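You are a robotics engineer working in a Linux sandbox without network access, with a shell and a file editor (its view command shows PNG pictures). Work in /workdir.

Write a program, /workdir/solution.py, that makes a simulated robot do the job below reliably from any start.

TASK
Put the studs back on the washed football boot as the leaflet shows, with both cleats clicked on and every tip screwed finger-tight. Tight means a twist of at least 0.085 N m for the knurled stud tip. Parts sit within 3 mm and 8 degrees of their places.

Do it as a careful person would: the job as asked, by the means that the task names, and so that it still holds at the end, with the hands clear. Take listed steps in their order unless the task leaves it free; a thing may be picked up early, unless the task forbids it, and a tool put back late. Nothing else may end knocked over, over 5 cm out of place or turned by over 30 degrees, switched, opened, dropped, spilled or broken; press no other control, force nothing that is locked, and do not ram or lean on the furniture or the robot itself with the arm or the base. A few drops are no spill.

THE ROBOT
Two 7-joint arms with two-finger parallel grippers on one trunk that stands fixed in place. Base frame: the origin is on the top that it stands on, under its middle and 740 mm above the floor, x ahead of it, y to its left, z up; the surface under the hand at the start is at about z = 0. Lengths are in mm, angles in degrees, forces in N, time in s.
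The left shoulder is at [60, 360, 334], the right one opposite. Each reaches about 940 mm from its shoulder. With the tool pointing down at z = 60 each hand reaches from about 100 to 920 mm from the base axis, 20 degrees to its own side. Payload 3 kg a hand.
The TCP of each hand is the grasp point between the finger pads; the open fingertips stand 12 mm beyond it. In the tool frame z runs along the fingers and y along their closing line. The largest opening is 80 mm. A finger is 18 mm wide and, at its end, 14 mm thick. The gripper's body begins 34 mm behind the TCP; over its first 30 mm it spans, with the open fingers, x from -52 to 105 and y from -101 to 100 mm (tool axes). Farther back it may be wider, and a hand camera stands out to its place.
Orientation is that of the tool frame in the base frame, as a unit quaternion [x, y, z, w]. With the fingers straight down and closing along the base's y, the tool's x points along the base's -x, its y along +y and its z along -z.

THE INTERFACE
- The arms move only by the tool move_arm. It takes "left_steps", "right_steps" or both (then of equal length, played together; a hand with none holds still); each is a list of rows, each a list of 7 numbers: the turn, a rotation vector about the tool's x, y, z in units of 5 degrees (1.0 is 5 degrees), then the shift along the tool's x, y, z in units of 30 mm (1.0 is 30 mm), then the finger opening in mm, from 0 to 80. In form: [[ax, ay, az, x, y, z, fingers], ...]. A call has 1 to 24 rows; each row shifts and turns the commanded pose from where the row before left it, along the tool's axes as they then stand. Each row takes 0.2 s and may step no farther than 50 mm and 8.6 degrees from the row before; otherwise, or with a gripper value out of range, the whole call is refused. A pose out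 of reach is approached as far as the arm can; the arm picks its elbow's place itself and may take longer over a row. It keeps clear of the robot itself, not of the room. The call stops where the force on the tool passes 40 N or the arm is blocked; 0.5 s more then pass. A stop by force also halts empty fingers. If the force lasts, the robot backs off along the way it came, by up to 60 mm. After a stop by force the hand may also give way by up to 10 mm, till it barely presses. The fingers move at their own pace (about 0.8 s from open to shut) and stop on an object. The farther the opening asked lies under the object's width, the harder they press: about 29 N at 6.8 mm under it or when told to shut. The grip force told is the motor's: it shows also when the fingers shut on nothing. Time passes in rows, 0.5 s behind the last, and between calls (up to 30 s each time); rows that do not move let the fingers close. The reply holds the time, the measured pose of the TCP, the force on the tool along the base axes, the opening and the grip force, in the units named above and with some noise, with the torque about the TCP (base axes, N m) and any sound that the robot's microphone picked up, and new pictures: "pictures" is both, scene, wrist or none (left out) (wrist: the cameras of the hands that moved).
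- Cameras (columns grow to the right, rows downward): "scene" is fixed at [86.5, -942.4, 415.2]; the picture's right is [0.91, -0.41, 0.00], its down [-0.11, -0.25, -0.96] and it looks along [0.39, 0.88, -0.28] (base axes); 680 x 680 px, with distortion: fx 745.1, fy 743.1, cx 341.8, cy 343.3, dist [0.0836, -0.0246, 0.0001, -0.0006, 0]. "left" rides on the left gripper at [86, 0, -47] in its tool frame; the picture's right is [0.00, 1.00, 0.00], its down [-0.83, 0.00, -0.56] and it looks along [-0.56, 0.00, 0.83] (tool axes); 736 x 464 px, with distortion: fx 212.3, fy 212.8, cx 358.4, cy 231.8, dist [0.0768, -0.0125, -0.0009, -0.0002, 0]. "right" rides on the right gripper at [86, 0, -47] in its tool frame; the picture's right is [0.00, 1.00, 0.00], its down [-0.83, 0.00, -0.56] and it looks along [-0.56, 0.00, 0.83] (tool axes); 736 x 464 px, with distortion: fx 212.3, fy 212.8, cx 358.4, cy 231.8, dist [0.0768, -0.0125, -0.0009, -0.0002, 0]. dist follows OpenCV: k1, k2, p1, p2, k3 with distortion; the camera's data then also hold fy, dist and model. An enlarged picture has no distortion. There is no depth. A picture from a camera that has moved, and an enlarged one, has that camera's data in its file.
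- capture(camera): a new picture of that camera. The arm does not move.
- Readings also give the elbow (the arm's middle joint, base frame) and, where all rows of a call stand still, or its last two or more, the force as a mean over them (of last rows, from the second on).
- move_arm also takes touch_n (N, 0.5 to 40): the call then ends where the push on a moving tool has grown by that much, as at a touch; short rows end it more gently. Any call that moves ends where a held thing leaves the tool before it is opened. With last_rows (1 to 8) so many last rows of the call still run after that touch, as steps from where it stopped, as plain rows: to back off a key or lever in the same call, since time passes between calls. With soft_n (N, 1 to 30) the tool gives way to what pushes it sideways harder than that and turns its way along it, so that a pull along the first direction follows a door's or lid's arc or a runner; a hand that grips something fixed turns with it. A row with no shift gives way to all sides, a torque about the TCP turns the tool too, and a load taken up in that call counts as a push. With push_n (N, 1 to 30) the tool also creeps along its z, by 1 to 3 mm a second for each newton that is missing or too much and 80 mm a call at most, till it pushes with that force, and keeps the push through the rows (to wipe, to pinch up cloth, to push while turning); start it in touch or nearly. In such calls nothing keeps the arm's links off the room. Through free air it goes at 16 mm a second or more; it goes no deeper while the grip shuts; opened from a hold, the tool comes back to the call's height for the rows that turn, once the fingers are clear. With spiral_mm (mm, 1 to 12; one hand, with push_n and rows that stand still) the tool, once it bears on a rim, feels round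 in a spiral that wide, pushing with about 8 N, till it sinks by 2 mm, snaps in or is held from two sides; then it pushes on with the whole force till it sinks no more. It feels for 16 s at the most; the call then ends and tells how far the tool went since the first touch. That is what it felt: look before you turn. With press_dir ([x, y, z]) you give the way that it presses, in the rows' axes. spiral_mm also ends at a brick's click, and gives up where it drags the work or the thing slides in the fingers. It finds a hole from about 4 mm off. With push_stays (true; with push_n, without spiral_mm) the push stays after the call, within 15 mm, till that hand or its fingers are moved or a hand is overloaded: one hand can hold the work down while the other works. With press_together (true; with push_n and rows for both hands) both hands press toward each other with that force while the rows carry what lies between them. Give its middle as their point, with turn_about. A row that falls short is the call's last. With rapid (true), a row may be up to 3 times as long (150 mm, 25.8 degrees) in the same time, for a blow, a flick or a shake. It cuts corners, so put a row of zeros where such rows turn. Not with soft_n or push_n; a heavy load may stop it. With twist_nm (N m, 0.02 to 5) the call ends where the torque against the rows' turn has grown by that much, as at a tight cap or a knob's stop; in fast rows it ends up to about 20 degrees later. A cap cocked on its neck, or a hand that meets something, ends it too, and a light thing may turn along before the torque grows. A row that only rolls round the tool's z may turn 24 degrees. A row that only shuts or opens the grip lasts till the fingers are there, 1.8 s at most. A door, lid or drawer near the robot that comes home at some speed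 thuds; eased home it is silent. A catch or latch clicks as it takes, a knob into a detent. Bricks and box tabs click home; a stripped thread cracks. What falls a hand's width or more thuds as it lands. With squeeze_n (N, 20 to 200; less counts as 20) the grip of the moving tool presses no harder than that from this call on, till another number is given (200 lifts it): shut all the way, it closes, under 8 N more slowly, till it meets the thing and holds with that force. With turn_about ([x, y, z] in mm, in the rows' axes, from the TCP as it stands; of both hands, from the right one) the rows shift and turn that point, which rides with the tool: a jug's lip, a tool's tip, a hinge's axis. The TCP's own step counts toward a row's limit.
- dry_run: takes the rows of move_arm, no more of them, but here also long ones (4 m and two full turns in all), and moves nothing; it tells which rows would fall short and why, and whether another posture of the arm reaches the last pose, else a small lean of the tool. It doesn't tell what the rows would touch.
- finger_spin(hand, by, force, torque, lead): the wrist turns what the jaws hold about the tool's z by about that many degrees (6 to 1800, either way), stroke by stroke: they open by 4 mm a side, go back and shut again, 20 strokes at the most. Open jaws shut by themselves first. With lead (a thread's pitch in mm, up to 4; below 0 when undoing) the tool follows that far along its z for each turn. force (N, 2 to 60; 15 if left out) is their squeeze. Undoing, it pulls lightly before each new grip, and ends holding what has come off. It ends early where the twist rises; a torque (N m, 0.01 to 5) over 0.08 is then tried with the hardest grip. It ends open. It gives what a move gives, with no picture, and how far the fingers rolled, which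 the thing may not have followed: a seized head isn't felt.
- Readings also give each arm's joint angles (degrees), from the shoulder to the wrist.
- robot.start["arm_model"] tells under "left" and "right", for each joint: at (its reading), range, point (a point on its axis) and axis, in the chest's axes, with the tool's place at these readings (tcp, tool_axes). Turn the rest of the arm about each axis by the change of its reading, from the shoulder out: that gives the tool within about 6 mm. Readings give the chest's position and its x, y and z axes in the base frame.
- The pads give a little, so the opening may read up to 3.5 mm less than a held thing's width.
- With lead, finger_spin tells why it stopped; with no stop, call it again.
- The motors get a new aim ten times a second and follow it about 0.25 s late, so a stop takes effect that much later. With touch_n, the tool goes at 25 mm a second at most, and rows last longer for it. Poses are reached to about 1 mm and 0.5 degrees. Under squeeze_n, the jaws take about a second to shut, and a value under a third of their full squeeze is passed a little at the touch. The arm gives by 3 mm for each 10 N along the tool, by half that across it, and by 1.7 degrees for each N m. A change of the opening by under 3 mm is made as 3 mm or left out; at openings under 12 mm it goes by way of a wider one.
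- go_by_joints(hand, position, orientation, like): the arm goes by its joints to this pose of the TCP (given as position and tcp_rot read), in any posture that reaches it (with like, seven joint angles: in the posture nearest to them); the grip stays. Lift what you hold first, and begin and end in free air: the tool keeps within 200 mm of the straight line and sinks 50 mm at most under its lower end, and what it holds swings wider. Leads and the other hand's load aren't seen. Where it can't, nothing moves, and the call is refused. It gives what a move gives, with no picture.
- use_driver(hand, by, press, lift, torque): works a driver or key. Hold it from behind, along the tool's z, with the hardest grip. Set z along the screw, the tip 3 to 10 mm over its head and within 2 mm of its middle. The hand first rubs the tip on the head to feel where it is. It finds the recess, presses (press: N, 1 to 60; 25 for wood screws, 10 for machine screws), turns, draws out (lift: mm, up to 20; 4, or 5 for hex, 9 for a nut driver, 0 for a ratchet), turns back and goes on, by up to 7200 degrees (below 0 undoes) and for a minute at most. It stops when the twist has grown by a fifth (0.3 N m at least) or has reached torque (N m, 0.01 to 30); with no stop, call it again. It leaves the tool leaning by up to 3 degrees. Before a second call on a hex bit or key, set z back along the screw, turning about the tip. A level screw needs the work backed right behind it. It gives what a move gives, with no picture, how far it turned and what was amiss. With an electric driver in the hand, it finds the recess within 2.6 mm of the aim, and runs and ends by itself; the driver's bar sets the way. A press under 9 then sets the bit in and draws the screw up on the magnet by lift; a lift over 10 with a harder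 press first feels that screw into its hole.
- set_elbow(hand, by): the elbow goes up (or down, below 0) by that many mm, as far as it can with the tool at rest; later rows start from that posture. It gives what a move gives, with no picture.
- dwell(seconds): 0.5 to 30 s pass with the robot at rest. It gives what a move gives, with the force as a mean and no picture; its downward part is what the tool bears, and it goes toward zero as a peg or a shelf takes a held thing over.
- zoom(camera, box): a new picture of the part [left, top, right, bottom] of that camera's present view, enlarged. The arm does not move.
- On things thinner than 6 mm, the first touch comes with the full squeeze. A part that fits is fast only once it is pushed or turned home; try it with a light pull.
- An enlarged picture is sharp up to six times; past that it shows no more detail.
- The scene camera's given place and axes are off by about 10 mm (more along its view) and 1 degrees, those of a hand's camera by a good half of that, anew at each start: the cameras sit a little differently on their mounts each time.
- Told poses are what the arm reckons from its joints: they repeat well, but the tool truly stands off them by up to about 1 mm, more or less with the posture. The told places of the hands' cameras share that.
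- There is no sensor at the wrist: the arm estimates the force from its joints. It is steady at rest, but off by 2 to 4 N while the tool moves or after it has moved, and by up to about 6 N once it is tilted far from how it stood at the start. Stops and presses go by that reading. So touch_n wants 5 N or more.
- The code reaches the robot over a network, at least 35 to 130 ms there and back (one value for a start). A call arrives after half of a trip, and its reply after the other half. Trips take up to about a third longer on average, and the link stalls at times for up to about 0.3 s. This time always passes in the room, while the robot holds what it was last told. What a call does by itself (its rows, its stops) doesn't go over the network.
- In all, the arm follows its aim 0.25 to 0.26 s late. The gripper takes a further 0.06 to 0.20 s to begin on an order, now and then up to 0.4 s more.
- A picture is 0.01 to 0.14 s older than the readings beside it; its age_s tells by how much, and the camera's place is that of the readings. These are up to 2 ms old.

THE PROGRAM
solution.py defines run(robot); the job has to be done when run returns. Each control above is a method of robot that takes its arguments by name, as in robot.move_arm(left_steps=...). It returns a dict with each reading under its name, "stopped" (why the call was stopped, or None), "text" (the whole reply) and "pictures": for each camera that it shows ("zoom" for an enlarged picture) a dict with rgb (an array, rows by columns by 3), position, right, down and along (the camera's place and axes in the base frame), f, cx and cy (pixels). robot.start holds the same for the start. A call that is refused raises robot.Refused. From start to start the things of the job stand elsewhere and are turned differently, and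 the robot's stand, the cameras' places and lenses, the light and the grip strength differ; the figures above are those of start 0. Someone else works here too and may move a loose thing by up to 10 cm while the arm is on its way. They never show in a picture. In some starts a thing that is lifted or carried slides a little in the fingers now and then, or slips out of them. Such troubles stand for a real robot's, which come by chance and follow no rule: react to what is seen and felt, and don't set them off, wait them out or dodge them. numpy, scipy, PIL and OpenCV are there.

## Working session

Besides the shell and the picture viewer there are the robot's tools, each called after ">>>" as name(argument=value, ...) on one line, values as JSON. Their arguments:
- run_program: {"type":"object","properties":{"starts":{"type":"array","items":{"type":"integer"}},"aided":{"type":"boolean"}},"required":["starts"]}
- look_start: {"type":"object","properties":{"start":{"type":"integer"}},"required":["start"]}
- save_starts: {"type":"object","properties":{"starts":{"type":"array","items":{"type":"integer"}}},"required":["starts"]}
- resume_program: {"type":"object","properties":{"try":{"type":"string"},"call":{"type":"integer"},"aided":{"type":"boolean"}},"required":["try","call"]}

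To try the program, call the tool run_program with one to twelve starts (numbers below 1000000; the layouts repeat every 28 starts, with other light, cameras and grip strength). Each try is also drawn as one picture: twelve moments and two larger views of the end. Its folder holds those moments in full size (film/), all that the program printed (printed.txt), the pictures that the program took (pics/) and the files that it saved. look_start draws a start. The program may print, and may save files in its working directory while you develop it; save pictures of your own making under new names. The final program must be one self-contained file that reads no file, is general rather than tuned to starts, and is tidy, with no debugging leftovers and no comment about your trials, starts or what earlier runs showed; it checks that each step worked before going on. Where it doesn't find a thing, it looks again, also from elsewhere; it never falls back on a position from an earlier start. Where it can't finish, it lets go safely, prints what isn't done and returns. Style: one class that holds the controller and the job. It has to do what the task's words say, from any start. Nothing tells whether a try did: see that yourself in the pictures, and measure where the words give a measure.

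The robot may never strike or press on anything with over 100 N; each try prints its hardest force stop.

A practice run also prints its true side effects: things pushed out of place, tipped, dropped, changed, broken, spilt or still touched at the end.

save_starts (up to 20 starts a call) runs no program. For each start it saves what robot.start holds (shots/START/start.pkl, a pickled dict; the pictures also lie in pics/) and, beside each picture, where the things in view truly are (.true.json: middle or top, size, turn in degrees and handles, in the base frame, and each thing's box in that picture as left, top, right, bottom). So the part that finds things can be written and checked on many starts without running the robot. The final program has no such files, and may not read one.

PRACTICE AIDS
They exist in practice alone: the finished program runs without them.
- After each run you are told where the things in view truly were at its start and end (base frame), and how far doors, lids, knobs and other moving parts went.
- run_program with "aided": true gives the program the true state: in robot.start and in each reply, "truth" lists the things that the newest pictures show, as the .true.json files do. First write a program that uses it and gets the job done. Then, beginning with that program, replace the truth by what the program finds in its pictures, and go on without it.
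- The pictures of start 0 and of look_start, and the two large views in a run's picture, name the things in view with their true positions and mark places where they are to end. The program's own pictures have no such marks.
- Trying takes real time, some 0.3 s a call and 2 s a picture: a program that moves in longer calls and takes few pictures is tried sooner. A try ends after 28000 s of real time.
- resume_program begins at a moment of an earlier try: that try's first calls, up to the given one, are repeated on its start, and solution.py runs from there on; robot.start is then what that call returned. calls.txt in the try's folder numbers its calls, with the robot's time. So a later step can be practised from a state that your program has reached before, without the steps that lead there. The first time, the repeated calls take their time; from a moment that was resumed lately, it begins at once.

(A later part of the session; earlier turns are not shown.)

```bash
cd /workdir && sed -n 1,420p job.py
```

```text
"""Puts the cleats, collars and tips back on a football boot that stands sole up.

Lengths are in mm, angles in degrees; places are in the base frame unless a name says otherwise.
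"""
import itertools

import cv2
import numpy as np
from scipy.optimize import least_squares, minimize
from scipy.spatial import ConvexHull
from scipy.spatial.distance import cdist
from scipy.spatial.transform import Rotation

HANDS = ("left", "right")
UP = np.array([0.0, 0.0, 1.0])

# The arms: link offsets in each link's own axes, and the signs that mirror the left arm's joints.
UPPER_ARM = np.array([82.5, 0.0, 316.0])
FOREARM = np.array([-82.5, 0.0, 384.0])
WRIST = np.array([-88.0, 0.0, 207.0])
MIRROR = {"left": np.array([-1, 1, -1, 1, -1, 1, -1]), "right": np.ones(7)}
FINGERTIP = 12.0
PARKED = np.array([0.0, -40, 0, 65, 0, 90, -30])
# Balls (x, y, z, radius) that enclose a hand with its camera, in the tool frame.
PALM = np.array([[0, y, z, 48] for y in (-65, 0, 65) for z in (-60, -110)]
                + [[0, -35, -10, 32], [0, 35, -10, 32], [90, 0, -67, 24], [50, 0, -80, 24]], float)

# The leaflet: the lean of its face, and its green drawings as (across, up the face, half width, half height).
LEAFLET_LEAN = np.radians(63.0)
DRAWINGS = np.array([[152, 197, 46, 19], [58, 182, 48, 27], [-67, 174, 37, 23], [-173, 170, 24, 23],
                     [134, 51, 68, 30], [32, 39, 38, 27], [-53, 74, 48, 20], [-151, 68, 47, 16]])

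# The wooden boards and the plate of the boot's stand (length, width, height), and the shoulders of the peg board's pins.
BOARDS = {"peg board": (200, 100, 12), "block": (150, 100, 18)}
PLATE = (100, 154, 10)
PINS = np.array([[x, y, 16.0] for x in (-75, -25, 25, 75) for y in (-25, 25)])

# The boot, from its middle, with the heel toward +y: its seats, the height of a bush's rim and of the sole, the
# stand's bolts, and sections of its body as (y, half width, level where it narrows, underside, half width there).
BUSHES = np.array([[-21, 91, 150.0], [21, 91, 150.0], [-28, -5, 146.4], [28, -5, 146.4],
                   [-29, -50, 146.4], [29, -50, 146.4]])
PEGS = np.array([[0, -27, 147.3], [-3, -90, 147.3]])
SEATS = np.vstack([BUSHES, PEGS])
RIM = 1.1
SOLE = 141.0
DECK = 143.5
BOLTS = np.array([[x, y, 12] for x in (-38, 38) for y in (-9, 119)])
SECTIONS = [(-131, 8, 115, 110, 4), (-120, 25, 116, 105, 14), (-100, 38, 118, 97, 16), (-70, 46, 116, 86, 18),
            (-45, 48, 112, 75, 20), (-20, 46, 106, 63, 20), (10, 43, 98, 41, 18), (80, 39, 98, 42, 23),
            (100, 37, 98, 42, 20), (115, 29, 98, 43, 13), (125, 16, 100, 55, 6), (130, 6, 100, 95, 3)]

# The leaflet's steps, in their order.
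STEPS = [(kind, seat) for kind, seats in (("cleat", PEGS), ("orange", BUSHES[:2]), ("tip", BUSHES[:2]),
                                          ("white", BUSHES[2:]), ("tip", BUSHES[2:])) for seat in seats]
NAMES = {"cleat": "cleat", "orange": "orange collar", "white": "white collar", "tip": "tip"}
# How far the top of each part stands over its seat's top when it is home.
TOPS = {"cleat": 10.0, "orange": 4.1, "white": 4.1, "tip": 14.5}
# Screwing: the thread's pitch, and the twists (N m) that are asked for, the second if the fingers slip at the first.
PITCH = 0.8
TWISTS = (0.105, 0.09)
# Rolls of the tool, to and fro, that ease a part onto its seat.
WRIGGLE = (13, 13, -13, -13, -13, -13, 13, 13)
# Grips at the table: tilts of the tool, veerings of the way out of a cramped one, and the most that a roomy one costs.
TILTS = (0, 8, -8, 16, -16, 24, -24, -30, 30, -36, 37, 44, 47, 50, 55, 60)
VEERS = [size * np.array([x, y, 0]) for size in (0.15, 0.4) for x in (-1, 0, 1) for y in (-1, 0, 1)]
ROOMY = 4.0
# Places to look down on, from the boot's middle, in rounds.
LOOKOUTS = [np.array([[-100, 0], [70, 250], [120, 0], [70, -250]]),
            np.array([[-90, 170], [170, 150], [170, -150], [-90, -170]]),
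            np.array([[20, 430], [230, 380], [300, 100], [20, -430]])]

# The parts: (radius, height) outlines about their middles; the tilts at which they can rest; the height of the
# body that the pads take; how far above a standing part's foot the fingertips stay; the opening that they read.
SHAPES = {
    "cleat": {"profile": np.array([[0, -1], [3.2, -1], [3.2, -7], [6.5, -7], [6.95, -6.5], [6.95, 1], [4.3, 6.95],
                                   [0, 6.95]]),
              "tilts": (0, 90, 113, 180), "grip": -3.0, "fingertips": 1.5, "width": 12.8},
    "orange": {"profile": np.array([[5.5, -4.3], [6.2, -5], [8.3, -5], [8.95, -4.3], [8.95, 4.3], [8.3, 5], [6.2, 5],
                                    [5.5, 4.3]]),
               "tilts": (0, 90), "grip": 0.0, "fingertips": 2.0, "width": 16.7},
    "white": {"profile": np.array([[5.5, -2.8], [6.2, -3.5], [8.3, -3.5], [8.95, -2.8], [8.95, 2.8], [8.3, 3.5],
                                   [6.2, 3.5], [5.5, 2.8]]),
              "tilts": (0, 90), "grip": 0.0, "fingertips": 1.3, "width": 16.7},
    "tip": {"profile": np.array([[0, -8], [2.45, -8], [2.45, -2.5], [6.85, -2.5], [6.85, 5.5], [4.4, 8], [0, 8]]),
            "tilts": (0, 51, 90, 135, 180), "grip": 1.5, "fingertips": 6.8, "width": 12.6},
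}


class Trouble(Exception):
    """A step did not work."""


class BootJob:
    """The controller of both arms and the job."""

    def __init__(self, robot):
        self.robot = robot
        self.state = robot.start
        model = robot.start["arm_model"]
        self.shoulder = {h: np.add(robot.start["chest position"], model[h]["point"][1]) for h in HANDS}
        self.limits = {h: np.array(model[h]["range"], float) for h in HANDS}
        self.opening = dict.fromkeys(HANDS, 80.0)
        self.mount = {h: np.zeros(6) for h in HANDS}
        self.lens = {h: self.lens_in_tool(h) for h in HANDS}
        self.tint = {h: np.ones(3, np.float32) for h in HANDS}
        self.sole = {}
        self.boot = None
        self.leaflet = None
        self.boards = {}
        self.loose = []
        self.blanks = []
        self.lost = []
        self.failed = []
        self.memo = {}
        self.done = {}
        self.begun = set()
        self.doubted = set()
        self.adrift = False
        self.snapped = False
        self.underway = None
        self.held = dict.fromkeys(HANDS)
        self.inside = dict.fromkeys(HANDS)
        self.shell = self.gripper_shell()
        self.hulls = self.hull_planes(SECTIONS[:6]), self.hull_planes(SECTIONS[5:])

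    # ------------------------------------------------------------------ geometry

    @staticmethod
    def turn(axis, degrees):
        """Rotation matrices about the axis 0, 1 or 2, for an angle or an array of angles."""
        angle = np.radians(np.asarray(degrees, float))
        i, j = (axis + 1) % 3, (axis + 2) % 3
        matrix = np.zeros(angle.shape + (3, 3))
        matrix[..., axis, axis] = 1
        matrix[..., i, i] = matrix[..., j, j] = np.cos(angle)
        matrix[..., j, i] = np.sin(angle)
        matrix[..., i, j] = -np.sin(angle)
        return matrix

    def attitude(self, yaw, tilt=0.0, bank=0.0):
        """The tool pointing down, turned by yaw, tilted about its closing line (above 0 lifts the camera) and banked."""
        return self.turn(2, yaw) @ self.turn(1, 180 + tilt) @ self.turn(0, bank)

    @staticmethod
    def unit(vector):
        return vector / np.maximum(np.linalg.norm(vector, axis=-1, keepdims=True), 1e-9)

    @staticmethod
    def angle_between(first, second):
        return np.degrees(Rotation.from_matrix(first.T @ second).magnitude())

    # ------------------------------------------------------------------ kinematics

    def links(self, hand, joints):
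        """Places of elbow, wrist and TCP, and the axes of each link, for rows of joint angles."""
        angles = np.atleast_2d(joints) * MIRROR[hand]
        axes = list(itertools.accumulate((self.turn(2 - k % 2, angles[:, k]) for k in range(7)), np.matmul))
        elbow = self.shoulder[hand] + axes[2] @ UPPER_ARM
        wrist = elbow + axes[3] @ FOREARM
        return elbow, wrist, wrist + axes[5] @ WRIST, axes

    def postures(self, hand, place, axes, margin=5.0):
        """Rows of joint angles that reach a pose, found for a fine series of angles of the last joint."""
        last = np.arange(-209.0, 209.0, 1.5)
        sixth = axes @ self.turn(2, -last)
        reach = place - sixth @ WRIST - self.shoulder[hand]
        upper, fore = np.linalg.norm(UPPER_ARM), np.linalg.norm(FOREARM)
        straight = np.arctan2(UPPER_ARM[0], UPPER_ARM[2]) - np.arctan2(FOREARM[0], FOREARM[2])
        found = []
        with np.errstate(invalid="ignore"):
            bend = np.degrees(straight + np.arccos(((reach ** 2).sum(1) - upper ** 2 - fore ** 2) / (2 * upper * fore)))
            in_fourth = self.turn(1, -bend) @ UPPER_ARM + FOREARM
            in_sixth = np.einsum("nji,nj->ni", sixth, reach)
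            sine = np.degrees(np.arcsin(-in_sixth[:, 1] / in_fourth[:, 0]))
            for roll in (sine, 180 - sine):
                pitch = np.degrees(np.arctan2(in_fourth[:, 0] * np.cos(np.radians(roll)), in_fourth[:, 2])
                                   - np.arctan2(in_sixth[:, 0], in_sixth[:, 2]))
                third = sixth @ self.turn(1, -pitch) @ self.turn(2, -roll) @ self.turn(1, -bend)
                for sign in (1, -1):
                    first_three = np.degrees([np.arctan2(sign * third[:, 1, 2], sign * third[:, 0, 2]),
                                              sign * np.arccos(third[:, 2, 2]),
                                              np.arctan2(sign * third[:, 2, 1], -sign * third[:, 2, 0])])
                    angles = (np.array([*first_three, bend, roll, pitch]).T + 180) % 360 - 180
                    found.append(np.c_[angles, last] * MIRROR[hand])
        found = np.vstack(found)
        low, high = self.limits[hand].T
        return found[((found > low + margin) & (found < high - margin)).all(1)]

    def strain(self, hand, joints):
        """How awkward postures are: a swung elbow, a rolled forearm and joints near their limits count."""
        joints = np.atleast_2d(joints)
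        low, high = self.limits[hand].T
        room = np.minimum(joints - low, high - joints)
        near = (np.clip(1 - room / [25, 25, 25, 14, 25, 25, 30], 0, None) ** 2).sum(1)
        return (joints[:, 0] / 150) ** 4 + (joints[:, 2] / 70) ** 2 + (joints[:, 4] / 70) ** 2 + 4 * near

    def follow(self, hand, joints, poses):
        """The postures that carry one posture on through nearby poses, till a limit is in the way."""
        chain = [joints]
        low, high = self.limits[hand].T
        for place, goal in poses:
            for _ in range(3):
                elbow, wrist, tcp, axes = self.links(hand, joints)
                hinges = np.array([axes[k][0][:, 2 - k % 2] for k in range(7)]) * MIRROR[hand][:, None]
                levers = tcp - np.vstack([[self.shoulder[hand]] * 3, elbow, wrist, wrist, tcp])
                jacobian = np.c_[np.cross(hinges, levers), 300 * hinges].T
                miss = np.r_[place - tcp[0], 300 * Rotation.from_matrix(goal @ axes[6][0].T).as_rotvec()]
                joints = joints + np.degrees(np.linalg.pinv(jacobian) @ miss)
            if np.linalg.norm(miss) > 1 or (joints < low + 3).any() or (joints > high - 3).any() \
                    or abs(joints - chain[-1]).max() > 15:
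                break
            chain.append(joints)
        return np.array(chain)

    # ------------------------------------------------------------------ clearances

    @staticmethod
    def box_points(low, high, spacing):
        """Points on the faces of a box."""
        counts = [int(np.ceil((b - a) / spacing)) + 1 for a, b in zip(low, high)]
        grid = np.array(list(itertools.product(*map(np.linspace, low, high, counts))))
        return grid[((grid == low) | (grid == high)).any(1)]

    def gripper_shell(self):
        """Points on the gripper's body, its fittings and its camera, in the tool frame."""
        body = self.box_points([-1, -102, -104], [1, 102, -34], 14)
        body = np.vstack([np.c_[share * np.interp(body[:, 2], [-104, -34], [30, 20]), body[:, 1:]][
            (abs(share) == 1) | (body[:, 2] == -34) | (abs(body[:, 1]) == 102)] for share in (-1, -0.33, 0.33, 1)])
        camera = self.box_points([-13, -14, -13], [13, 14, 13], 13) @ self.turn(1, 34) + [91.5, 0, -67.5]
        rod = np.linspace([30, 0, -90], [80, 0, -68], 5)
        flange = [[45 * np.cos(a), 45 * np.sin(a), z] for a in np.radians(range(0, 360, 20)) for z in (-107, -125, -143, -160)]
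        return np.unique(np.vstack([body, camera, rod, flange, self.box_points([-53, -17, -81], [-31, 17, -45], 12),
                                    self.box_points([-42, -91, -145], [42, -45, -108], 23),
                                    self.box_points([-6, 45, -128], [6, 104, -104], 20)]), axis=0)

    def hand_points(self, opening):
        """Points on the whole hand at this opening, in the tool frame."""
        finger = np.vstack([self.box_points([-9, 0, -6], [9, 14.5, FINGERTIP], 9),
                            self.box_points([-10, 10, -34], [10, 26, -20], 20), [[-10, 21, -13], [10, 21, -13]]])
        finger = finger + [0, opening / 2, 0]
        return np.vstack([self.shell, finger, finger * [1, -1, 1]])

    def arm_balls(self, hand, joints):
        """Balls that enclose the moving links: their middles for each posture, and their radii."""
        elbow, wrist, tcp, axes = self.links(hand, joints)
        shoulder = np.broadcast_to(self.shoulder[hand], elbow.shape)
        layout = [(shoulder, 1, [0, 55, 0], 68), (shoulder, 1, [0, -55, 0], 68), (shoulder, 1, [0, 0, 100], 72),
                  (shoulder, 2, [0, 0, 190], 68), (shoulder, 2, [35, 0, 255], 72),
                  (elbow, 3, [0, 50, 0], 64), (elbow, 3, [0, -50, 0], 64), (elbow, 3, [-55, 0, 65], 72),
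                  (wrist, 4, [0, 0, -255], 64), (wrist, 4, [0, 0, -190], 66),
                  *[(wrist, 4, [0, y, z], 50) for y in (-65, 0, 65) for z in (-130, -65)],
                  *[(wrist, 4, [0, y, 0], 50) for y in (-75, -30, 30, 75)],
                  (wrist, 5, [-44, 0, 0], 52), (tcp, 6, [0, 0, -190], 50), (tcp, 6, [0, 0, -235], 50)]
        return (np.stack([origin + axes[link] @ offset for origin, link, offset, _ in layout], axis=1),
                np.array([radius for *_, radius in layout], float))

    @staticmethod
    def box_distance(points, low, high):
        beyond = np.maximum(np.subtract(low, points), np.subtract(points, high))
        return np.linalg.norm(np.maximum(beyond, 0), axis=-1) + np.minimum(beyond.max(-1), 0)

    @staticmethod
    def rod_distance(points, start, end, radius):
        start, span = np.asarray(start, float), np.subtract(end, start)
        share = np.clip((points - start) @ span / (span @ span), 0, 1)
        return np.linalg.norm(points - start - share[..., None] * span, axis=-1) - radius

    def local(self, points, pose):
        """Points in the frame of a thing that stands on the table at (x, y, yaw)."""
        return (points - [pose[0], pose[1], 0]) @ self.turn(2, pose[2])

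    def placed(self, points, pose):
        """Points of a thing's own frame in the base frame."""
        return points @ self.turn(2, -pose[2]) + [pose[0], pose[1], 0]

    @staticmethod
    def hull_planes(sections):
        """The planes that bound the boot's body between these sections."""
        corners = [(side * x, y, z) for y, width, level, underside, narrow in sections for side in (-1, 1)
                   for x, z in ((width, SOLE), (width, level), (narrow, underside))]
        return np.unique(ConvexHull(corners).equations.round(3), axis=0)

    def boot_distance(self, points):
        """Distance to the boot and its post."""
        own = self.local(points, self.boot)
        found = np.minimum(self.box_distance(own, [-48, -131, 41], [48, 130, SOLE]),
                           self.box_distance(own, [-10, 49, 0], [10, 81, 60]))
        near = own[found < 30]
        body = np.min([(near @ planes[:, :3].T + planes[:, 3]).max(1) for planes in self.hulls], axis=0)
        found[found < 30] = np.maximum(found[found < 30], np.minimum(body, self.box_distance(near, [-10, 49, 0], [10, 81, 60])))
        return found

    def stud_distance(self, points):
        """Distance to the space that the studs take up."""
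        if self.boot is None:
            return np.full(points.shape[:-1], 99.0)
        return self.box_distance(self.local(points, self.boot), [-38, -100, 140], [38, 100, 164])

    def seat_distance(self, points):
        """Distance to the single bushes and pegs, with what is on them."""
        found = self.stud_distance(points)
        near = found < 12
        if near.any():
            own, kinds = self.local(points[near], self.boot), [self.done.get(tuple(seat)) for seat in SEATS]
            beside = cdist(own[:, :2], SEATS[:, :2]) - [10.5 if kind else 6.5 for kind in kinds]
            above = own[:, 2:] - SEATS[:, 2] - [TOPS.get(kind, RIM) + 1.5 for kind in kinds]
            found[near] = np.maximum(beside, above).min(1)
        return found

    def leaflet_distance(self, points):
        """Distance to the leaflet, taken as a solid wedge whose face rises from the frame's y axis."""
        own = self.local(points, self.leaflet)
        face = own[..., 2] * np.cos(LEAFLET_LEAN) - own[..., 0] * np.sin(LEAFLET_LEAN)
        return np.maximum(face, self.box_distance(own, [0, -212, -20], [200, 212, 267]))

    def room_distance(self, points):
        """Distance to the tall things: wall, camera mast, arm bases, boot and leaflet."""
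        found = [self.rod_distance(points, [-10, 0, 0], [-10, 0, 40], 62),
                 self.box_distance(points, [-125, -30, 80], [68, 30, 112]),
                 self.rod_distance(points, [-20, 0, 110], [-200, 0, 800], 30),
                 self.box_distance(points, [-260, -90, 800], [-50, 90, 1000])]
        if self.boot is not None:
            found += [self.boot[0] + 480 - points[..., 0], self.boot_distance(points),
                      np.maximum(self.boot[1] + 720 - points[..., 1], points[..., 2] - 280)]
        if self.leaflet is not None:
            found.append(self.leaflet_distance(points))
        else:
            found.append(np.maximum(points[..., 2] - 275, 330 - points[..., 0]))
        return np.minimum.reduce(found)

    def base_distance(self, hand, points):
        """Distance to the fixed foot and the column of an arm."""
        x, y, z = self.shoulder[hand]
        return np.minimum(self.rod_distance(points, [x, y, 0], [x, y, z], 70),
                          self.box_distance(points, [x - 155, y - 97, -20], [x - 15, y + 97, 25]))

    def base_room(self, points):
        """Distance to the space that the robot keeps free of hands around the bases of its arms."""
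        return np.minimum(*(self.base_distance(hand, points) for hand in HANDS)) - 33

    def slabs(self):
        """The poses and sizes of the boards and of the plate of the boot's stand."""
        plate = np.r_[self.placed(np.array([0, 55, 0]), self.boot)[:2], self.boot[2]]
        return [(pose, BOARDS[name]) for name, pose in self.boards.items()] + [(plate, PLATE)]

    def pins(self):
        return self.placed(PINS, self.boards["peg board"]) if "peg board" in self.boards else PINS[:0]

    def low_distance(self, points, spare=None):
        """Distance to the slabs, the stand's bolts, the pins and the loose parts, but for those at the spared place."""
        small = [at for at in (*(part["at"] for part in self.loose), *self.pins() - 5 * UP)
                 if spare is None or np.linalg.norm((at - spare)[:2]) > 9]
        small = np.vstack([*small, self.placed(BOLTS - 4 * UP, self.boot)])
        found = [cdist(points.reshape(-1, 3), small).min(1).reshape(points.shape[:-1]) - 10]
        for pose, size in self.slabs():
            half = np.divide(size, [2, 2, 1])
            found.append(self.box_distance(self.local(points, pose), -half, half))
        return np.minimum.reduce(found)

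    def hand_clearance(self, places, axes, opening):
        """The least distance of the hand to the tall things and the arm bases, for each pose."""
        points = np.einsum("nij,kj->nki", axes, self.hand_points(opening)) + places[:, None]
        return np.minimum(self.room_distance(points), self.base_room(points)).min(1)

    def arm_clearance(self, hand, joints, partner):
        """The least distance of the arm's links to the room, the robot and the other arm, for each posture."""
        balls, radii = self.arm_balls(hand, joints)
        _, _, tcp, axes = self.links(hand, joints)
        other = self.other(hand)
        gaps = [(np.minimum.reduce([self.room_distance(balls), self.stud_distance(balls) - 10, balls[..., 2] - 25,
                                    self.base_distance(other, balls) - 15]) - radii).min(1),
                (self.base_distance(hand, balls[:, 10:]) - 15 - radii[10:]).min(1)]
        palm = np.einsum("nij,kj->nki", axes[6], PALM[:, :3]) + tcp[:, None]
        gaps.append(self.ball_gap(palm, PALM[:, 3], balls[:, :5], radii[:5]) + 15)
        gaps.append(self.ball_gap(*self.all_balls(hand, joints), *self.all_balls(other, partner)) - 10)
        return np.minimum.reduce(gaps)

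    def all_balls(self, hand, joints):
        """Balls that enclose the arm and its hand."""
        balls, radii = self.arm_balls(hand, joints)
        _, _, tcp, axes = self.links(hand, joints)
        palm = np.einsum("nij,kj->nki", axes[6], PALM[:, :3]) + tcp[:, None]
        return np.concatenate([balls, palm], axis=1), np.r_[radii, PALM[:, 3]]

    @staticmethod
    def ball_gap(first, first_radii, second, second_radii):
        gaps = np.linalg.norm(first[:, :, None] - second[:, None], axis=-1) - first_radii[:, None] - second_radii
        return gaps.min((1, 2))

    def free_air(self, hand, joints):
        """The clearance of arm, hand and load on a journey, for each posture."""
        _, _, tcp, axes = self.links(hand, joints)
        points = np.einsum("nij,kj->nki", axes[6], self.hand_points(self.opening[hand])[::3]) + tcp[:, None]
        points = np.concatenate([points, (tcp + 24 * axes[6][:, :, 2])[:, None]], axis=1)
        gaps = [self.room_distance(points), self.stud_distance(points), self.base_room(points), points[..., 2] - 15]
        return np.minimum(np.minimum.reduce(gaps).min(1), self.arm_clearance(hand, joints, self.joints(self.other(hand))))

    # ------------------------------------------------------------------ moves

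    @staticmethod
    def other(hand):
        return HANDS[hand == "left"]

    def joints(self, hand):
        return np.array(self.state[f"{hand}_joint angles"], float)

    def pose(self, hand):
        return (np.array(self.state[f"{hand}_position"], float),
                Rotation.from_quat(self.state[f"{hand}_tcp_rot"]).as_matrix())

    def call(self, control, **arguments):
        """Runs a control that moves the robot, keeps its readings, and notices a snap or a part that slips out."""
        self.state = getattr(self.robot, control)(**arguments)
        self.snapped |= any(line.startswith("heard") and ("snap" in line or "click" in line)
                            for line in self.state["text"].splitlines())
        for hand, held in self.held.items():
            if held and self.state[f"{hand}_width"] < 6:
                self.held[hand] = None
                self.lost.append(self.pose(hand)[0])
                raise Trouble(f"the {NAMES[held['kind']]} slipped out of the fingers")
```

```bash
cd /workdir && sed -n 420,800p job.py
```

```text
                raise Trouble(f"the {NAMES[held['kind']]} slipped out of the fingers")
        return self.state

    def route(self, hand, goal):
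        """Postures that lead to the goal through free air: two trees grow toward each other from the journey's ends."""
        ends = np.array([self.joints(hand), goal])
        end_gaps = self.free_air(hand, ends)

        def farthest(first, second):
            path = np.linspace(first, second, int(abs(second - first).max() / 2.5) + 2)
            near_ends = end_gaps - 2 + margin / 50 * np.maximum(abs(path[:, None] - ends).max(2) - 5, 0)
            for start in range(0, len(path), 12):
                tight = self.free_air(hand, path[start:start + 12]) < np.minimum(near_ends[start:start + 12].min(1), margin)
                if tight.any():
                    return path[max(start + tight.argmax() - 2, 0)]
            return second

        def grown(tree, aim):
            branch = min(tree, key=lambda branch: np.linalg.norm((branch[-1] - aim) * [1, 1, 1, 1, 1, 1, 0.3]))
            tree.append(branch + [farthest(branch[-1], aim)])
            return tree[-1]

        dice = np.random.default_rng(len(self.failed))
        for margin, rounds in ((25, 80), (14, 200), (8, 400)):
            trees = [[ends[0]]], [[ends[1]]]
            for step in range(rounds):
                side = step % 2
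                joints = trees[side][max(dice.integers(len(trees[side]), size=2))][-1]
                if step < 5:
                    aim = self.shifted(hand, ends[side], [0, 80, 80, 200, 200][step] * UP, np.eye(3)) if step else ends[0]
                elif dice.uniform() < 0.6:
                    spin = Rotation.from_rotvec(dice.normal(0, 8, 3), degrees=True).as_matrix()
                    aim = self.shifted(hand, joints, dice.normal([10, 0, 50], 30), spin)
                else:
                    aim = joints + dice.normal(0, dice.choice([6, 15, 30]), 7) + dice.uniform(0, 0.6) * (PARKED - joints)
                here = grown(trees[side], np.clip(aim, *(self.limits[hand] + [10, -10]).T))
                there = grown(trees[1 - side], here[-1])
                if (here[-1] == there[-1]).all():
                    nodes = (here[:-1] + there[::-1])[::1 - 2 * side]
                    chain = [0]
                    while chain[-1] < len(nodes) - 1:
                        chain.append(next((far for far in range(len(nodes) - 1, chain[-1] + 1, -1)
                                           if farthest(nodes[chain[-1]], nodes[far]) is nodes[far]), chain[-1] + 1))
                    return [nodes[k] for k in chain[1:]]
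        raise Trouble(f"there is no free way for the {hand} arm")

    def shifted(self, hand, joints, shift, spin):
        """The nearest posture in which the tool is shifted and turned so, or else the same posture."""
        _, _, tcp, axes = self.links(hand, joints)
        options = self.postures(hand, tcp[0] + shift, spin @ axes[6][0], margin=8)
        return options[np.linalg.norm(options - joints, axis=1).argmin()] if len(options) else joints

    def travel(self, hand, goal):
        """Takes the arm to a posture, in legs short enough to keep to the planned line."""
        start = self.joints(hand)
        for node in self.route(hand, goal):
            legs = int(np.ceil((abs(node - start) / [50, 50, 50, 50, 70, 70, 110]).max()))
            for joints in np.linspace(start, node, legs + 1)[1:]:
                _, _, tcp, axes = self.links(hand, np.linspace(self.joints(hand), joints, 25)[1:])
                try:
                    self.call("go_by_joints", hand=hand, position=tcp[-1].tolist(), like=joints.tolist(),
                              orientation=Rotation.from_matrix(axes[6][-1]).as_quat().tolist())
                except self.robot.Refused:
                    self.sweep(hand, zip(tcp, axes[6]))
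                if self.state["stopped"] or np.linalg.norm(self.pose(hand)[0] - tcp[-1]) > 10:
                    raise Trouble(f"the {hand} arm was held up on its way")
            start = node

    def sweep(self, hand, poses, **options):
        """Moves the tool through the poses, from where it is measured to be."""
        here, now = self.pose(hand)
        rows = []
        for place, axes in poses:
            spin = Rotation.from_matrix(now.T @ axes).as_rotvec(degrees=True)
            rows.append([*spin / 5, *now.T @ (place - here) / 30, self.opening[hand]])
            here, now = place, axes
        if self.call("move_arm", **{f"{hand}_steps": np.array(rows).tolist()}, **options)["stopped"] and not options:
            raise Trouble(f"the {hand} hand met something")

    def glide(self, hand, place, axes=None, step=30.0, **options):
        """Moves the tool in a straight line."""
        here, now = self.pose(hand)
        spin = Rotation.from_matrix(now.T @ (now if axes is None else axes)).as_rotvec(degrees=True)
        count = int(np.clip(np.ceil(max(np.linalg.norm(place - here) / step, np.linalg.norm(spin) / 6)), 1, 24))
        self.sweep(hand, [(here + share * (place - here), now @ Rotation.from_rotvec(share * spin, degrees=True).as_matrix())
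                          for share in np.arange(1, count + 1) / count], **options)

    def fingers(self, hand, opening, **options):
        """Opens or shuts the fingers and tells the opening that they reach."""
        self.opening[hand] = float(opening)
        self.call("move_arm", **{f"{hand}_steps": [[0.0] * 6 + [float(opening)]] * 2}, **options)
        return self.state[f"{hand}_width"]

    def best_posture(self, hand, place, axes, clearance=15.0):
        """The easiest posture for a pose that keeps its distance, with its strain, or None."""
        options = self.postures(hand, place, axes)
        if len(options):
            options = options[np.argsort(self.strain(hand, options))][::max(1, len(options) // 40)]
            gaps = self.arm_clearance(hand, options, self.parked(self.other(hand), place))
            costs = np.where(gaps > clearance, self.strain(hand, options) + np.clip(1 - gaps / 50, 0, 1), np.inf)
            if np.isfinite(costs.min()):
                return options[costs.argmin()], costs.min()
        return None

    def parked(self, hand, work):
        """The posture of an idle arm: it leans back, and turns its narrow side to work that is near its base."""
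        x, y = (work - self.shoulder[hand])[:2]
        heading = np.clip(MIRROR[hand][0] * np.degrees(np.arctan2(y, x)), -35, 90) if np.hypot(x, y) < 330 else 0
        return np.r_[heading, PARKED[1:6], np.clip(self.joints(hand)[6], -120, 60)]

    def park(self, hand, work):
        """Takes an arm out of the way of the other arm's work at a place."""
        if abs(self.joints(hand) - self.parked(hand, work))[:6].max() > 6:
            self.travel(hand, self.parked(hand, work))

    # ------------------------------------------------------------------ cameras

    def lens_in_tool(self, hand):
        """A hand camera's data, with its told place and axes in the tool frame."""
        picture = self.state["pictures"][hand]
        place, axes = self.pose(hand)
        return {**picture, "hand": hand, "position": (picture["position"] - place) @ axes,
                **{key: picture[key] @ axes for key in ("right", "down", "along")}}

    def lens_at(self, hand, place, axes):
        """A hand camera's data for a pose of the tool."""
        lens = self.lens[hand]
        return {**lens, "position": place + axes @ lens["position"],
                **{key: axes @ lens[key] for key in ("right", "down", "along")}}

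    def viewpoint(self, picture, mount=None):
        """Where a picture was truly taken from: its told place and axes, corrected by the mount's error."""
        mount = self.mount[picture["hand"]] if mount is None else mount
        axes = np.array([picture["right"], picture["down"], picture["along"]]).T
        return picture["position"] + axes @ mount[:3], axes @ Rotation.from_rotvec(mount[3:], degrees=True).as_matrix()

    def project(self, picture, points, mount=None):
        """Pixels of points; those behind the camera or far outside its view come out far off the picture."""
        place, axes = self.viewpoint(picture, mount)
        seen = (points - place) @ axes
        flat = seen[..., :2] / np.maximum(seen[..., 2:], 1e-3)
        if "dist" in picture:
            k1, k2, p1, p2 = picture["dist"][:4]
            square = np.minimum((flat ** 2).sum(-1, keepdims=True), 4.5)
            flat = flat * (1 + k1 * square + k2 * square ** 2 + 2 * np.clip(flat, -2, 2) @ [[p2], [p1]]) + square * [p2, p1]
        return np.clip(flat * [picture["f"], picture.get("fy", picture["f"])] + [picture["cx"], picture["cy"]], -9e3, 9e3)

    @staticmethod
    def within(picture, pixels, border=0):
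        return ((pixels >= border) & (pixels <= np.subtract(picture["rgb"].shape[1::-1], 1 + border))).all(-1)

    def photograph(self, hand, box=None):
        """A picture of a hand's camera, or of a box in its view, without the camera's colour cast."""
        reply = self.robot.capture(camera=hand) if box is None else self.robot.zoom(camera=hand, box=box)
        picture, = reply["pictures"].values()
        return {**picture, "rgb": picture["rgb"] / self.tint[hand], "hand": hand, "opening": self.opening[hand],
                "arms": {h: self.joints(h) for h in HANDS}}

    def zoom(self, hand, points, margin):
        """An enlarged picture that shows the points with a margin around them."""
        lens = self.lens_at(hand, *self.pose(hand))
        corners = np.reshape(points, (-1, 1, 3)) + margin * np.vstack([np.eye(3), -np.eye(3)])
        pixels = self.project(lens, corners.reshape(-1, 3))
        full = np.array(lens["rgb"].shape[1::-1], float)
        size = full * np.clip((np.ptp(pixels, axis=0) / full).max(), 1 / 6, 1)
        corner = np.clip((pixels.min(0) + pixels.max(0) - size) / 2, 0, full - size)
        return self.photograph(hand, np.r_[corner, corner + size].astype(int).tolist())

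    def in_sight(self, picture, points):
        """Which points lie in the picture and are hidden neither by the room nor by the arms."""
        shown = self.within(picture, self.project(picture, points), 16)
        ends = points[shown]
        sight = self.viewpoint(picture)[0] - ends
        rays = ends[:, None] + sight[:, None] * np.linspace(0, 0.9, 45)[:, None] ** 1.5
        lens = self.lens[picture["hand"]]
        in_tool = -sight @ self.viewpoint(picture)[1] @ [lens["right"], lens["down"], lens["along"]]
        gaps = [self.room_distance(rays).min(1), self.seat_distance(rays).min(1),
                *(self.base_distance(h, rays).min(1) for h in HANDS),
                np.where(abs(in_tool[:, 1]) < -in_tool[:, 0] * (picture["opening"] / 2 + 26) / 77,
                         in_tool[:, 2] + 0.85 * in_tool[:, 0], 1)]
        for hand, joints in picture["arms"].items():
            balls, radii = (self.arm_balls if hand == picture["hand"] else self.all_balls)(hand, joints)
            offsets = balls - ends[:, None]
            shares = np.clip(np.einsum("nki,ni->nk", offsets, sight) / (sight ** 2).sum(1, keepdims=True), 0, 0.9)
            gaps.append((np.linalg.norm(offsets - shares[..., None] * sight[:, None], axis=-1) - radii).min(1))
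        shown[shown] = np.minimum.reduce(gaps) > 0
        return shown

    def sight_map(self, picture, grid):
        """Which points of a fine grid are in sight."""
        coarse = self.in_sight(picture, grid[3::6, 3::6]).astype(np.uint8)
        return cv2.resize(coarse, grid.shape[1::-1], interpolation=cv2.INTER_NEAREST) > 0

    @staticmethod
    def level_grid(middle, half, pitch):
        """A level grid of points about a middle; its rows run along y and its columns along x."""
        xs, ys = (np.arange(-round(h / pitch), round(h / pitch) + 1) * pitch for h in np.broadcast_to(half, 2))
        return np.stack([*np.meshgrid(xs, ys), np.zeros((len(ys), len(xs)))], axis=-1) + middle

    def sample(self, picture, grid, image=None):
        """The picture's colours, or the values of an image made from it, at a grid of points."""
        image = (picture["rgb"] if image is None else image).astype(np.float32)
        pixels = self.project(picture, grid).astype(np.float32)
        return cv2.remap(image, pixels, None, cv2.INTER_LINEAR, borderMode=cv2.BORDER_REPLICATE)

    def vantage(self, hand, target, distances, yaws, tilts, raised=0.0):
        """The easiest posture, or None, in which the target shows so many degrees over the picture's middle."""
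        lens, found = self.lens[hand], []
        sight = self.turn(1, raised) @ lens["along"]
        for distance, yaw, tilt in itertools.product(distances, yaws, tilts):
            axes = self.attitude(yaw, tilt)
            posture = self.best_posture(hand, target - axes @ (lens["position"] + distance * sight), axes)
            if posture and self.free_air(hand, posture[0])[0] > 15:
                found.append(posture)
        return min(found, key=lambda posture: posture[1])[0] if found else None

    def look_down(self, hand, target, heights):
        """Brings a hand's camera about straight over the target, and tells whether it could."""
        self.park(self.other(hand), target)
        posture = self.vantage(hand, target, heights, (0, 180, -25, 25, 155, 205), (14, 22), raised=15)
        if posture is not None:
            self.travel(hand, posture)
            self.call("dwell", seconds=0.5)
        return posture is not None

    # ------------------------------------------------------------------ the boot and the leaflet

    @staticmethod
    def greenness(rgb):
        red, green, blue = np.moveaxis(rgb.astype(np.float32), -1, 0)
        return (green - np.maximum(red, blue)) / (green + 12)

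    @staticmethod
    def likeness(image, pattern):
        """Normalised correlation with an image of values from 0 to 1. A faint weave makes blank areas score 0."""
        weave = 0.02 * (np.indices(image.shape).sum(0) % 2)
        return cv2.matchTemplate(np.float32(image + weave), np.float32(pattern), cv2.TM_CCOEFF_NORMED)

    def spot_boot(self, picture):
        """The boot's (x, y, yaw) from the green patch of its sole and the brass on it, or None."""
        def brass(pose):
            windows = [self.sample(picture, self.level_grid(bush, 8, 1.0)) for bush in self.placed(BUSHES, pose)]
            return sum((window[..., 0] / (window[..., 1] + 1)).max() for window in windows)

        grid = self.level_grid([400, 0, SOLE], (400, 700), 2.0)
        green = (self.greenness(self.sample(picture, grid)) > 0.12).astype(np.uint8)
        count, labels = cv2.connectedComponents(cv2.morphologyEx(green, cv2.MORPH_OPEN, np.ones((3, 3))))
        for points in (grid[labels == label][:, :2] for label in range(1, count)):
            (x, y), size, turned = cv2.minAreaRect(points.astype(np.float32))
            if 230 < max(size) < 280 and 75 < min(size) < 112 and 4 * len(points) > 0.6 * size[0] * size[1]:
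                yaw = (turned + 90 * (size[0] < size[1])) % 180 - 90
                return np.array(max((x, y, yaw), (x, y, yaw + 180), key=brass))
        return None

    def spot_leaflet(self, picture):
        """The leaflet's (x, y, yaw) from the pattern of its green drawings, or None."""
        green = np.clip((self.greenness(picture["rgb"]) - 0.03) / 0.09, 0, 1)
        slant = np.array([[0, 1, 0], [np.cos(LEAFLET_LEAN), 0, np.sin(LEAFLET_LEAN)], [0, 0, 0]])
        pose, quality = np.array([490.0, -100, 0]), 0.0
        for pitch, ahead, aside, swing in ((8, 200, 480, 24), (3, 15, 24, 4)):
            face = self.level_grid([0, 120, 0], (216, 120), pitch)[..., None, :2]
            pattern = np.linalg.norm((face - DRAWINGS[:, :2]) / DRAWINGS[:, 2:], axis=-1).min(-1) < 1
            strip = self.level_grid([0, 120, 0], (216 + aside, 120), pitch) @ slant
            found = []
            for shift in itertools.product(range(-ahead, ahead + 1, pitch), [0], np.arange(-swing, swing + 1, pitch / 3)):
                seen = self.sample(picture, self.placed(strip, pose + shift), green)
                match = self.likeness(seen, pattern)[0]
                foot = self.placed(np.array([0, pitch * match.argmax() - aside, 0]), pose + shift)
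                found.append((match.max(), *foot[:2], pose[2] + shift[2]))
            quality, *pose = max(found)
            pose = np.array(pose)
        return pose if quality > 0.48 else None

    def get_bearings(self, hand):
        """Finds the camera's colour cast, the boot and the leaflet from high above; then calibrates the camera."""
        for x, y in ((310, -40), (380, -180), (330, 140), (250, -100)):
            if not self.look_down(hand, np.array([x, y, 0.0]), (480, 520)):
                continue
            picture = self.photograph(hand)
            table = self.level_grid([280, 0, 5], (180, 450), 8)
            grey = np.median(self.sample(picture, table)[self.in_sight(picture, table)], axis=0)
            self.tint[hand] *= grey / grey.mean()
            picture["rgb"] /= grey / grey.mean()
            boot = self.spot_boot(picture)
            if self.leaflet is None:
                self.leaflet = self.spot_leaflet(picture)
            if boot is not None and self.leaflet is not None:
                self.boot = boot
                self.calibrate(hand)
                self.boot = self.sole[hand][:3].copy()
                leaflet = self.spot_leaflet(picture)
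                self.leaflet = self.leaflet if leaflet is None else leaflet
                return
        raise Trouble(f"the {hand} camera does not find the boot and the leaflet")

    def find_boot_again(self):
        """Looks from high above where the boot stands now."""
        self.adrift = False
        for hand, (x, y) in itertools.product(HANDS, ((0, 0), (80, -60), (80, 60))):
            if self.look_down(hand, np.r_[self.boot[:2] + (x, y), 0], (480, 520)):
                boot = self.spot_boot(self.photograph(hand))
                if boot is not None:
                    shift = np.r_[(boot - self.boot)[:2], (boot - self.boot + 90)[2] % 180 - 90]
                    for sole in [self.boot, *self.sole.values()]:
                        sole[:3] += shift * (np.linalg.norm(shift * [1, 1, 1.5]) > 5)
                    return
        raise Trouble("the boot is not to be found")

    def bush_ring(self, picture, near, reach, collared=False):
        """Where a bush's brass ring shows in the level plane through near, with the match's quality.

        Inside a collar the ring's outer edge takes on the collar's colour, so there its hole is matched.
        """
        pitch = 0.15
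        red, green, _ = np.moveaxis(self.sample(picture, self.level_grid(near, reach + 6.9, pitch)), -1, 0)
        brass = np.clip(((red - green) / (red + green + 10) - 0.01) / 0.08, 0, 1)
        radius = np.linalg.norm(self.level_grid([0, 0, 0], 6.9, pitch), axis=-1)
        if collared:
            ring, hole = np.interp(radius, [2.3, 2.8, 3.5, 4.2], [0, 1, 1, 0]), np.interp(radius, [2.1, 2.6], [1, 0])
            match = cv2.matchTemplate(brass, np.float32(ring / ring.sum() - hole / hole.sum()), cv2.TM_CCORR)
        else:
            match = self.likeness(brass, np.interp(radius, [2.8, 3.1, 4.8, 5.1], [0, 1, 1, 0]))
        row, column = np.add(np.unravel_index(match[1:-1, 1:-1].argmax(), np.subtract(match.shape, 2)), 1)
        peak = [index + 0.5 * (a - c) / min(a - 2 * b + c, -1e-6) for index, (a, b, c) in
                ((column, match[row, column - 1:column + 2]), (row, match[row - 1:row + 2, column]))]
        return near + np.r_[(np.array(peak) - (len(match) - 1) / 2) * pitch, 0], match[row, column]

    def on_sole(self, hand, points, sole=None):
        """Points of the boot's frame as this arm reckons them."""
        sole = self.sole[hand] if sole is None else sole
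        return self.placed(points, sole) + sole[3] * UP

    def calibrate(self, hand):
        """Looks at the bushes from several sides to find both the sole's pose and the camera's mount."""
        self.sole[hand] = np.r_[self.boot, 0.0]
        middle = self.on_sole(hand, BUSHES.mean(0))
        heading = np.degrees(np.arctan2(*(middle - self.shoulder[hand])[1::-1]))
        sightings, views = [], 0
        for distance, swing, tilt in ((0, 0, 0), (150, -70, 25), (150, 0, 0), (150, 80, 35), (330, 160, 20), (150, 160, 5),
                                      (150, 110, -10), (150, 30, 40)):
            if distance:
                yaws = heading + MIRROR[hand][0] * (swing + np.array([-15, 0, 15]))
                posture = self.vantage(hand, middle, distance + np.array([0, 30, 65]), yaws, (tilt - 8, tilt, tilt + 8))
                if posture is None:
                    continue
                self.travel(hand, posture)
                self.call("dwell", seconds=0.5)
            before = len(sightings)
            for group in (BUSHES[:2], BUSHES[2:]):
                picture = self.zoom(hand, self.on_sole(hand, group), 20)
                for bush in group:
                    ring, quality = self.bush_ring(picture, self.on_sole(hand, bush), 14 if views < 4 else 5)
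                    if quality > 0.55:
                        sightings.append((picture, bush, self.project(picture, ring), views))
            if len(sightings) >= before + 3:
                views += 1
                error = self.adjust(hand, sightings)
                if views >= 5 and error < 0.2:
                    return
            else:
                del sightings[before:]
        if views < 4 or error > 0.4:
            del self.sole[hand]
            raise Trouble(f"the {hand} camera does not make out the bushes")

    def adjust(self, hand, sightings):
        """Fits the mount and the sole's pose to sighted bushes and tells the usual miss in mm."""
        views = sightings[-1][3] + 1

        def misses(values):
            mount, sole, wobble = values[:6], values[6:10], values[10:].reshape(views, 3)
            seen = [(self.project(picture, self.on_sole(hand, bush, sole) + wobble[view], mount) - pixel) * 170 / picture["f"]
                    for picture, bush, pixel, view in sightings]
            return np.r_[np.ravel(seen) / 0.07, wobble.ravel() / 0.25, mount / [8, 8, 8, 1, 1, 1], sole[3] / 0.8]

        fit = least_squares(misses, np.r_[self.mount[hand], self.sole[hand], np.zeros(3 * views)], loss="soft_l1", f_scale=2)
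        self.mount[hand], self.sole[hand] = fit.x[:6], fit.x[6:10]
        return 0.07 * np.median(abs(fit.fun[:2 * len(sightings)]))

    # ------------------------------------------------------------------ outlines of the turned parts
```

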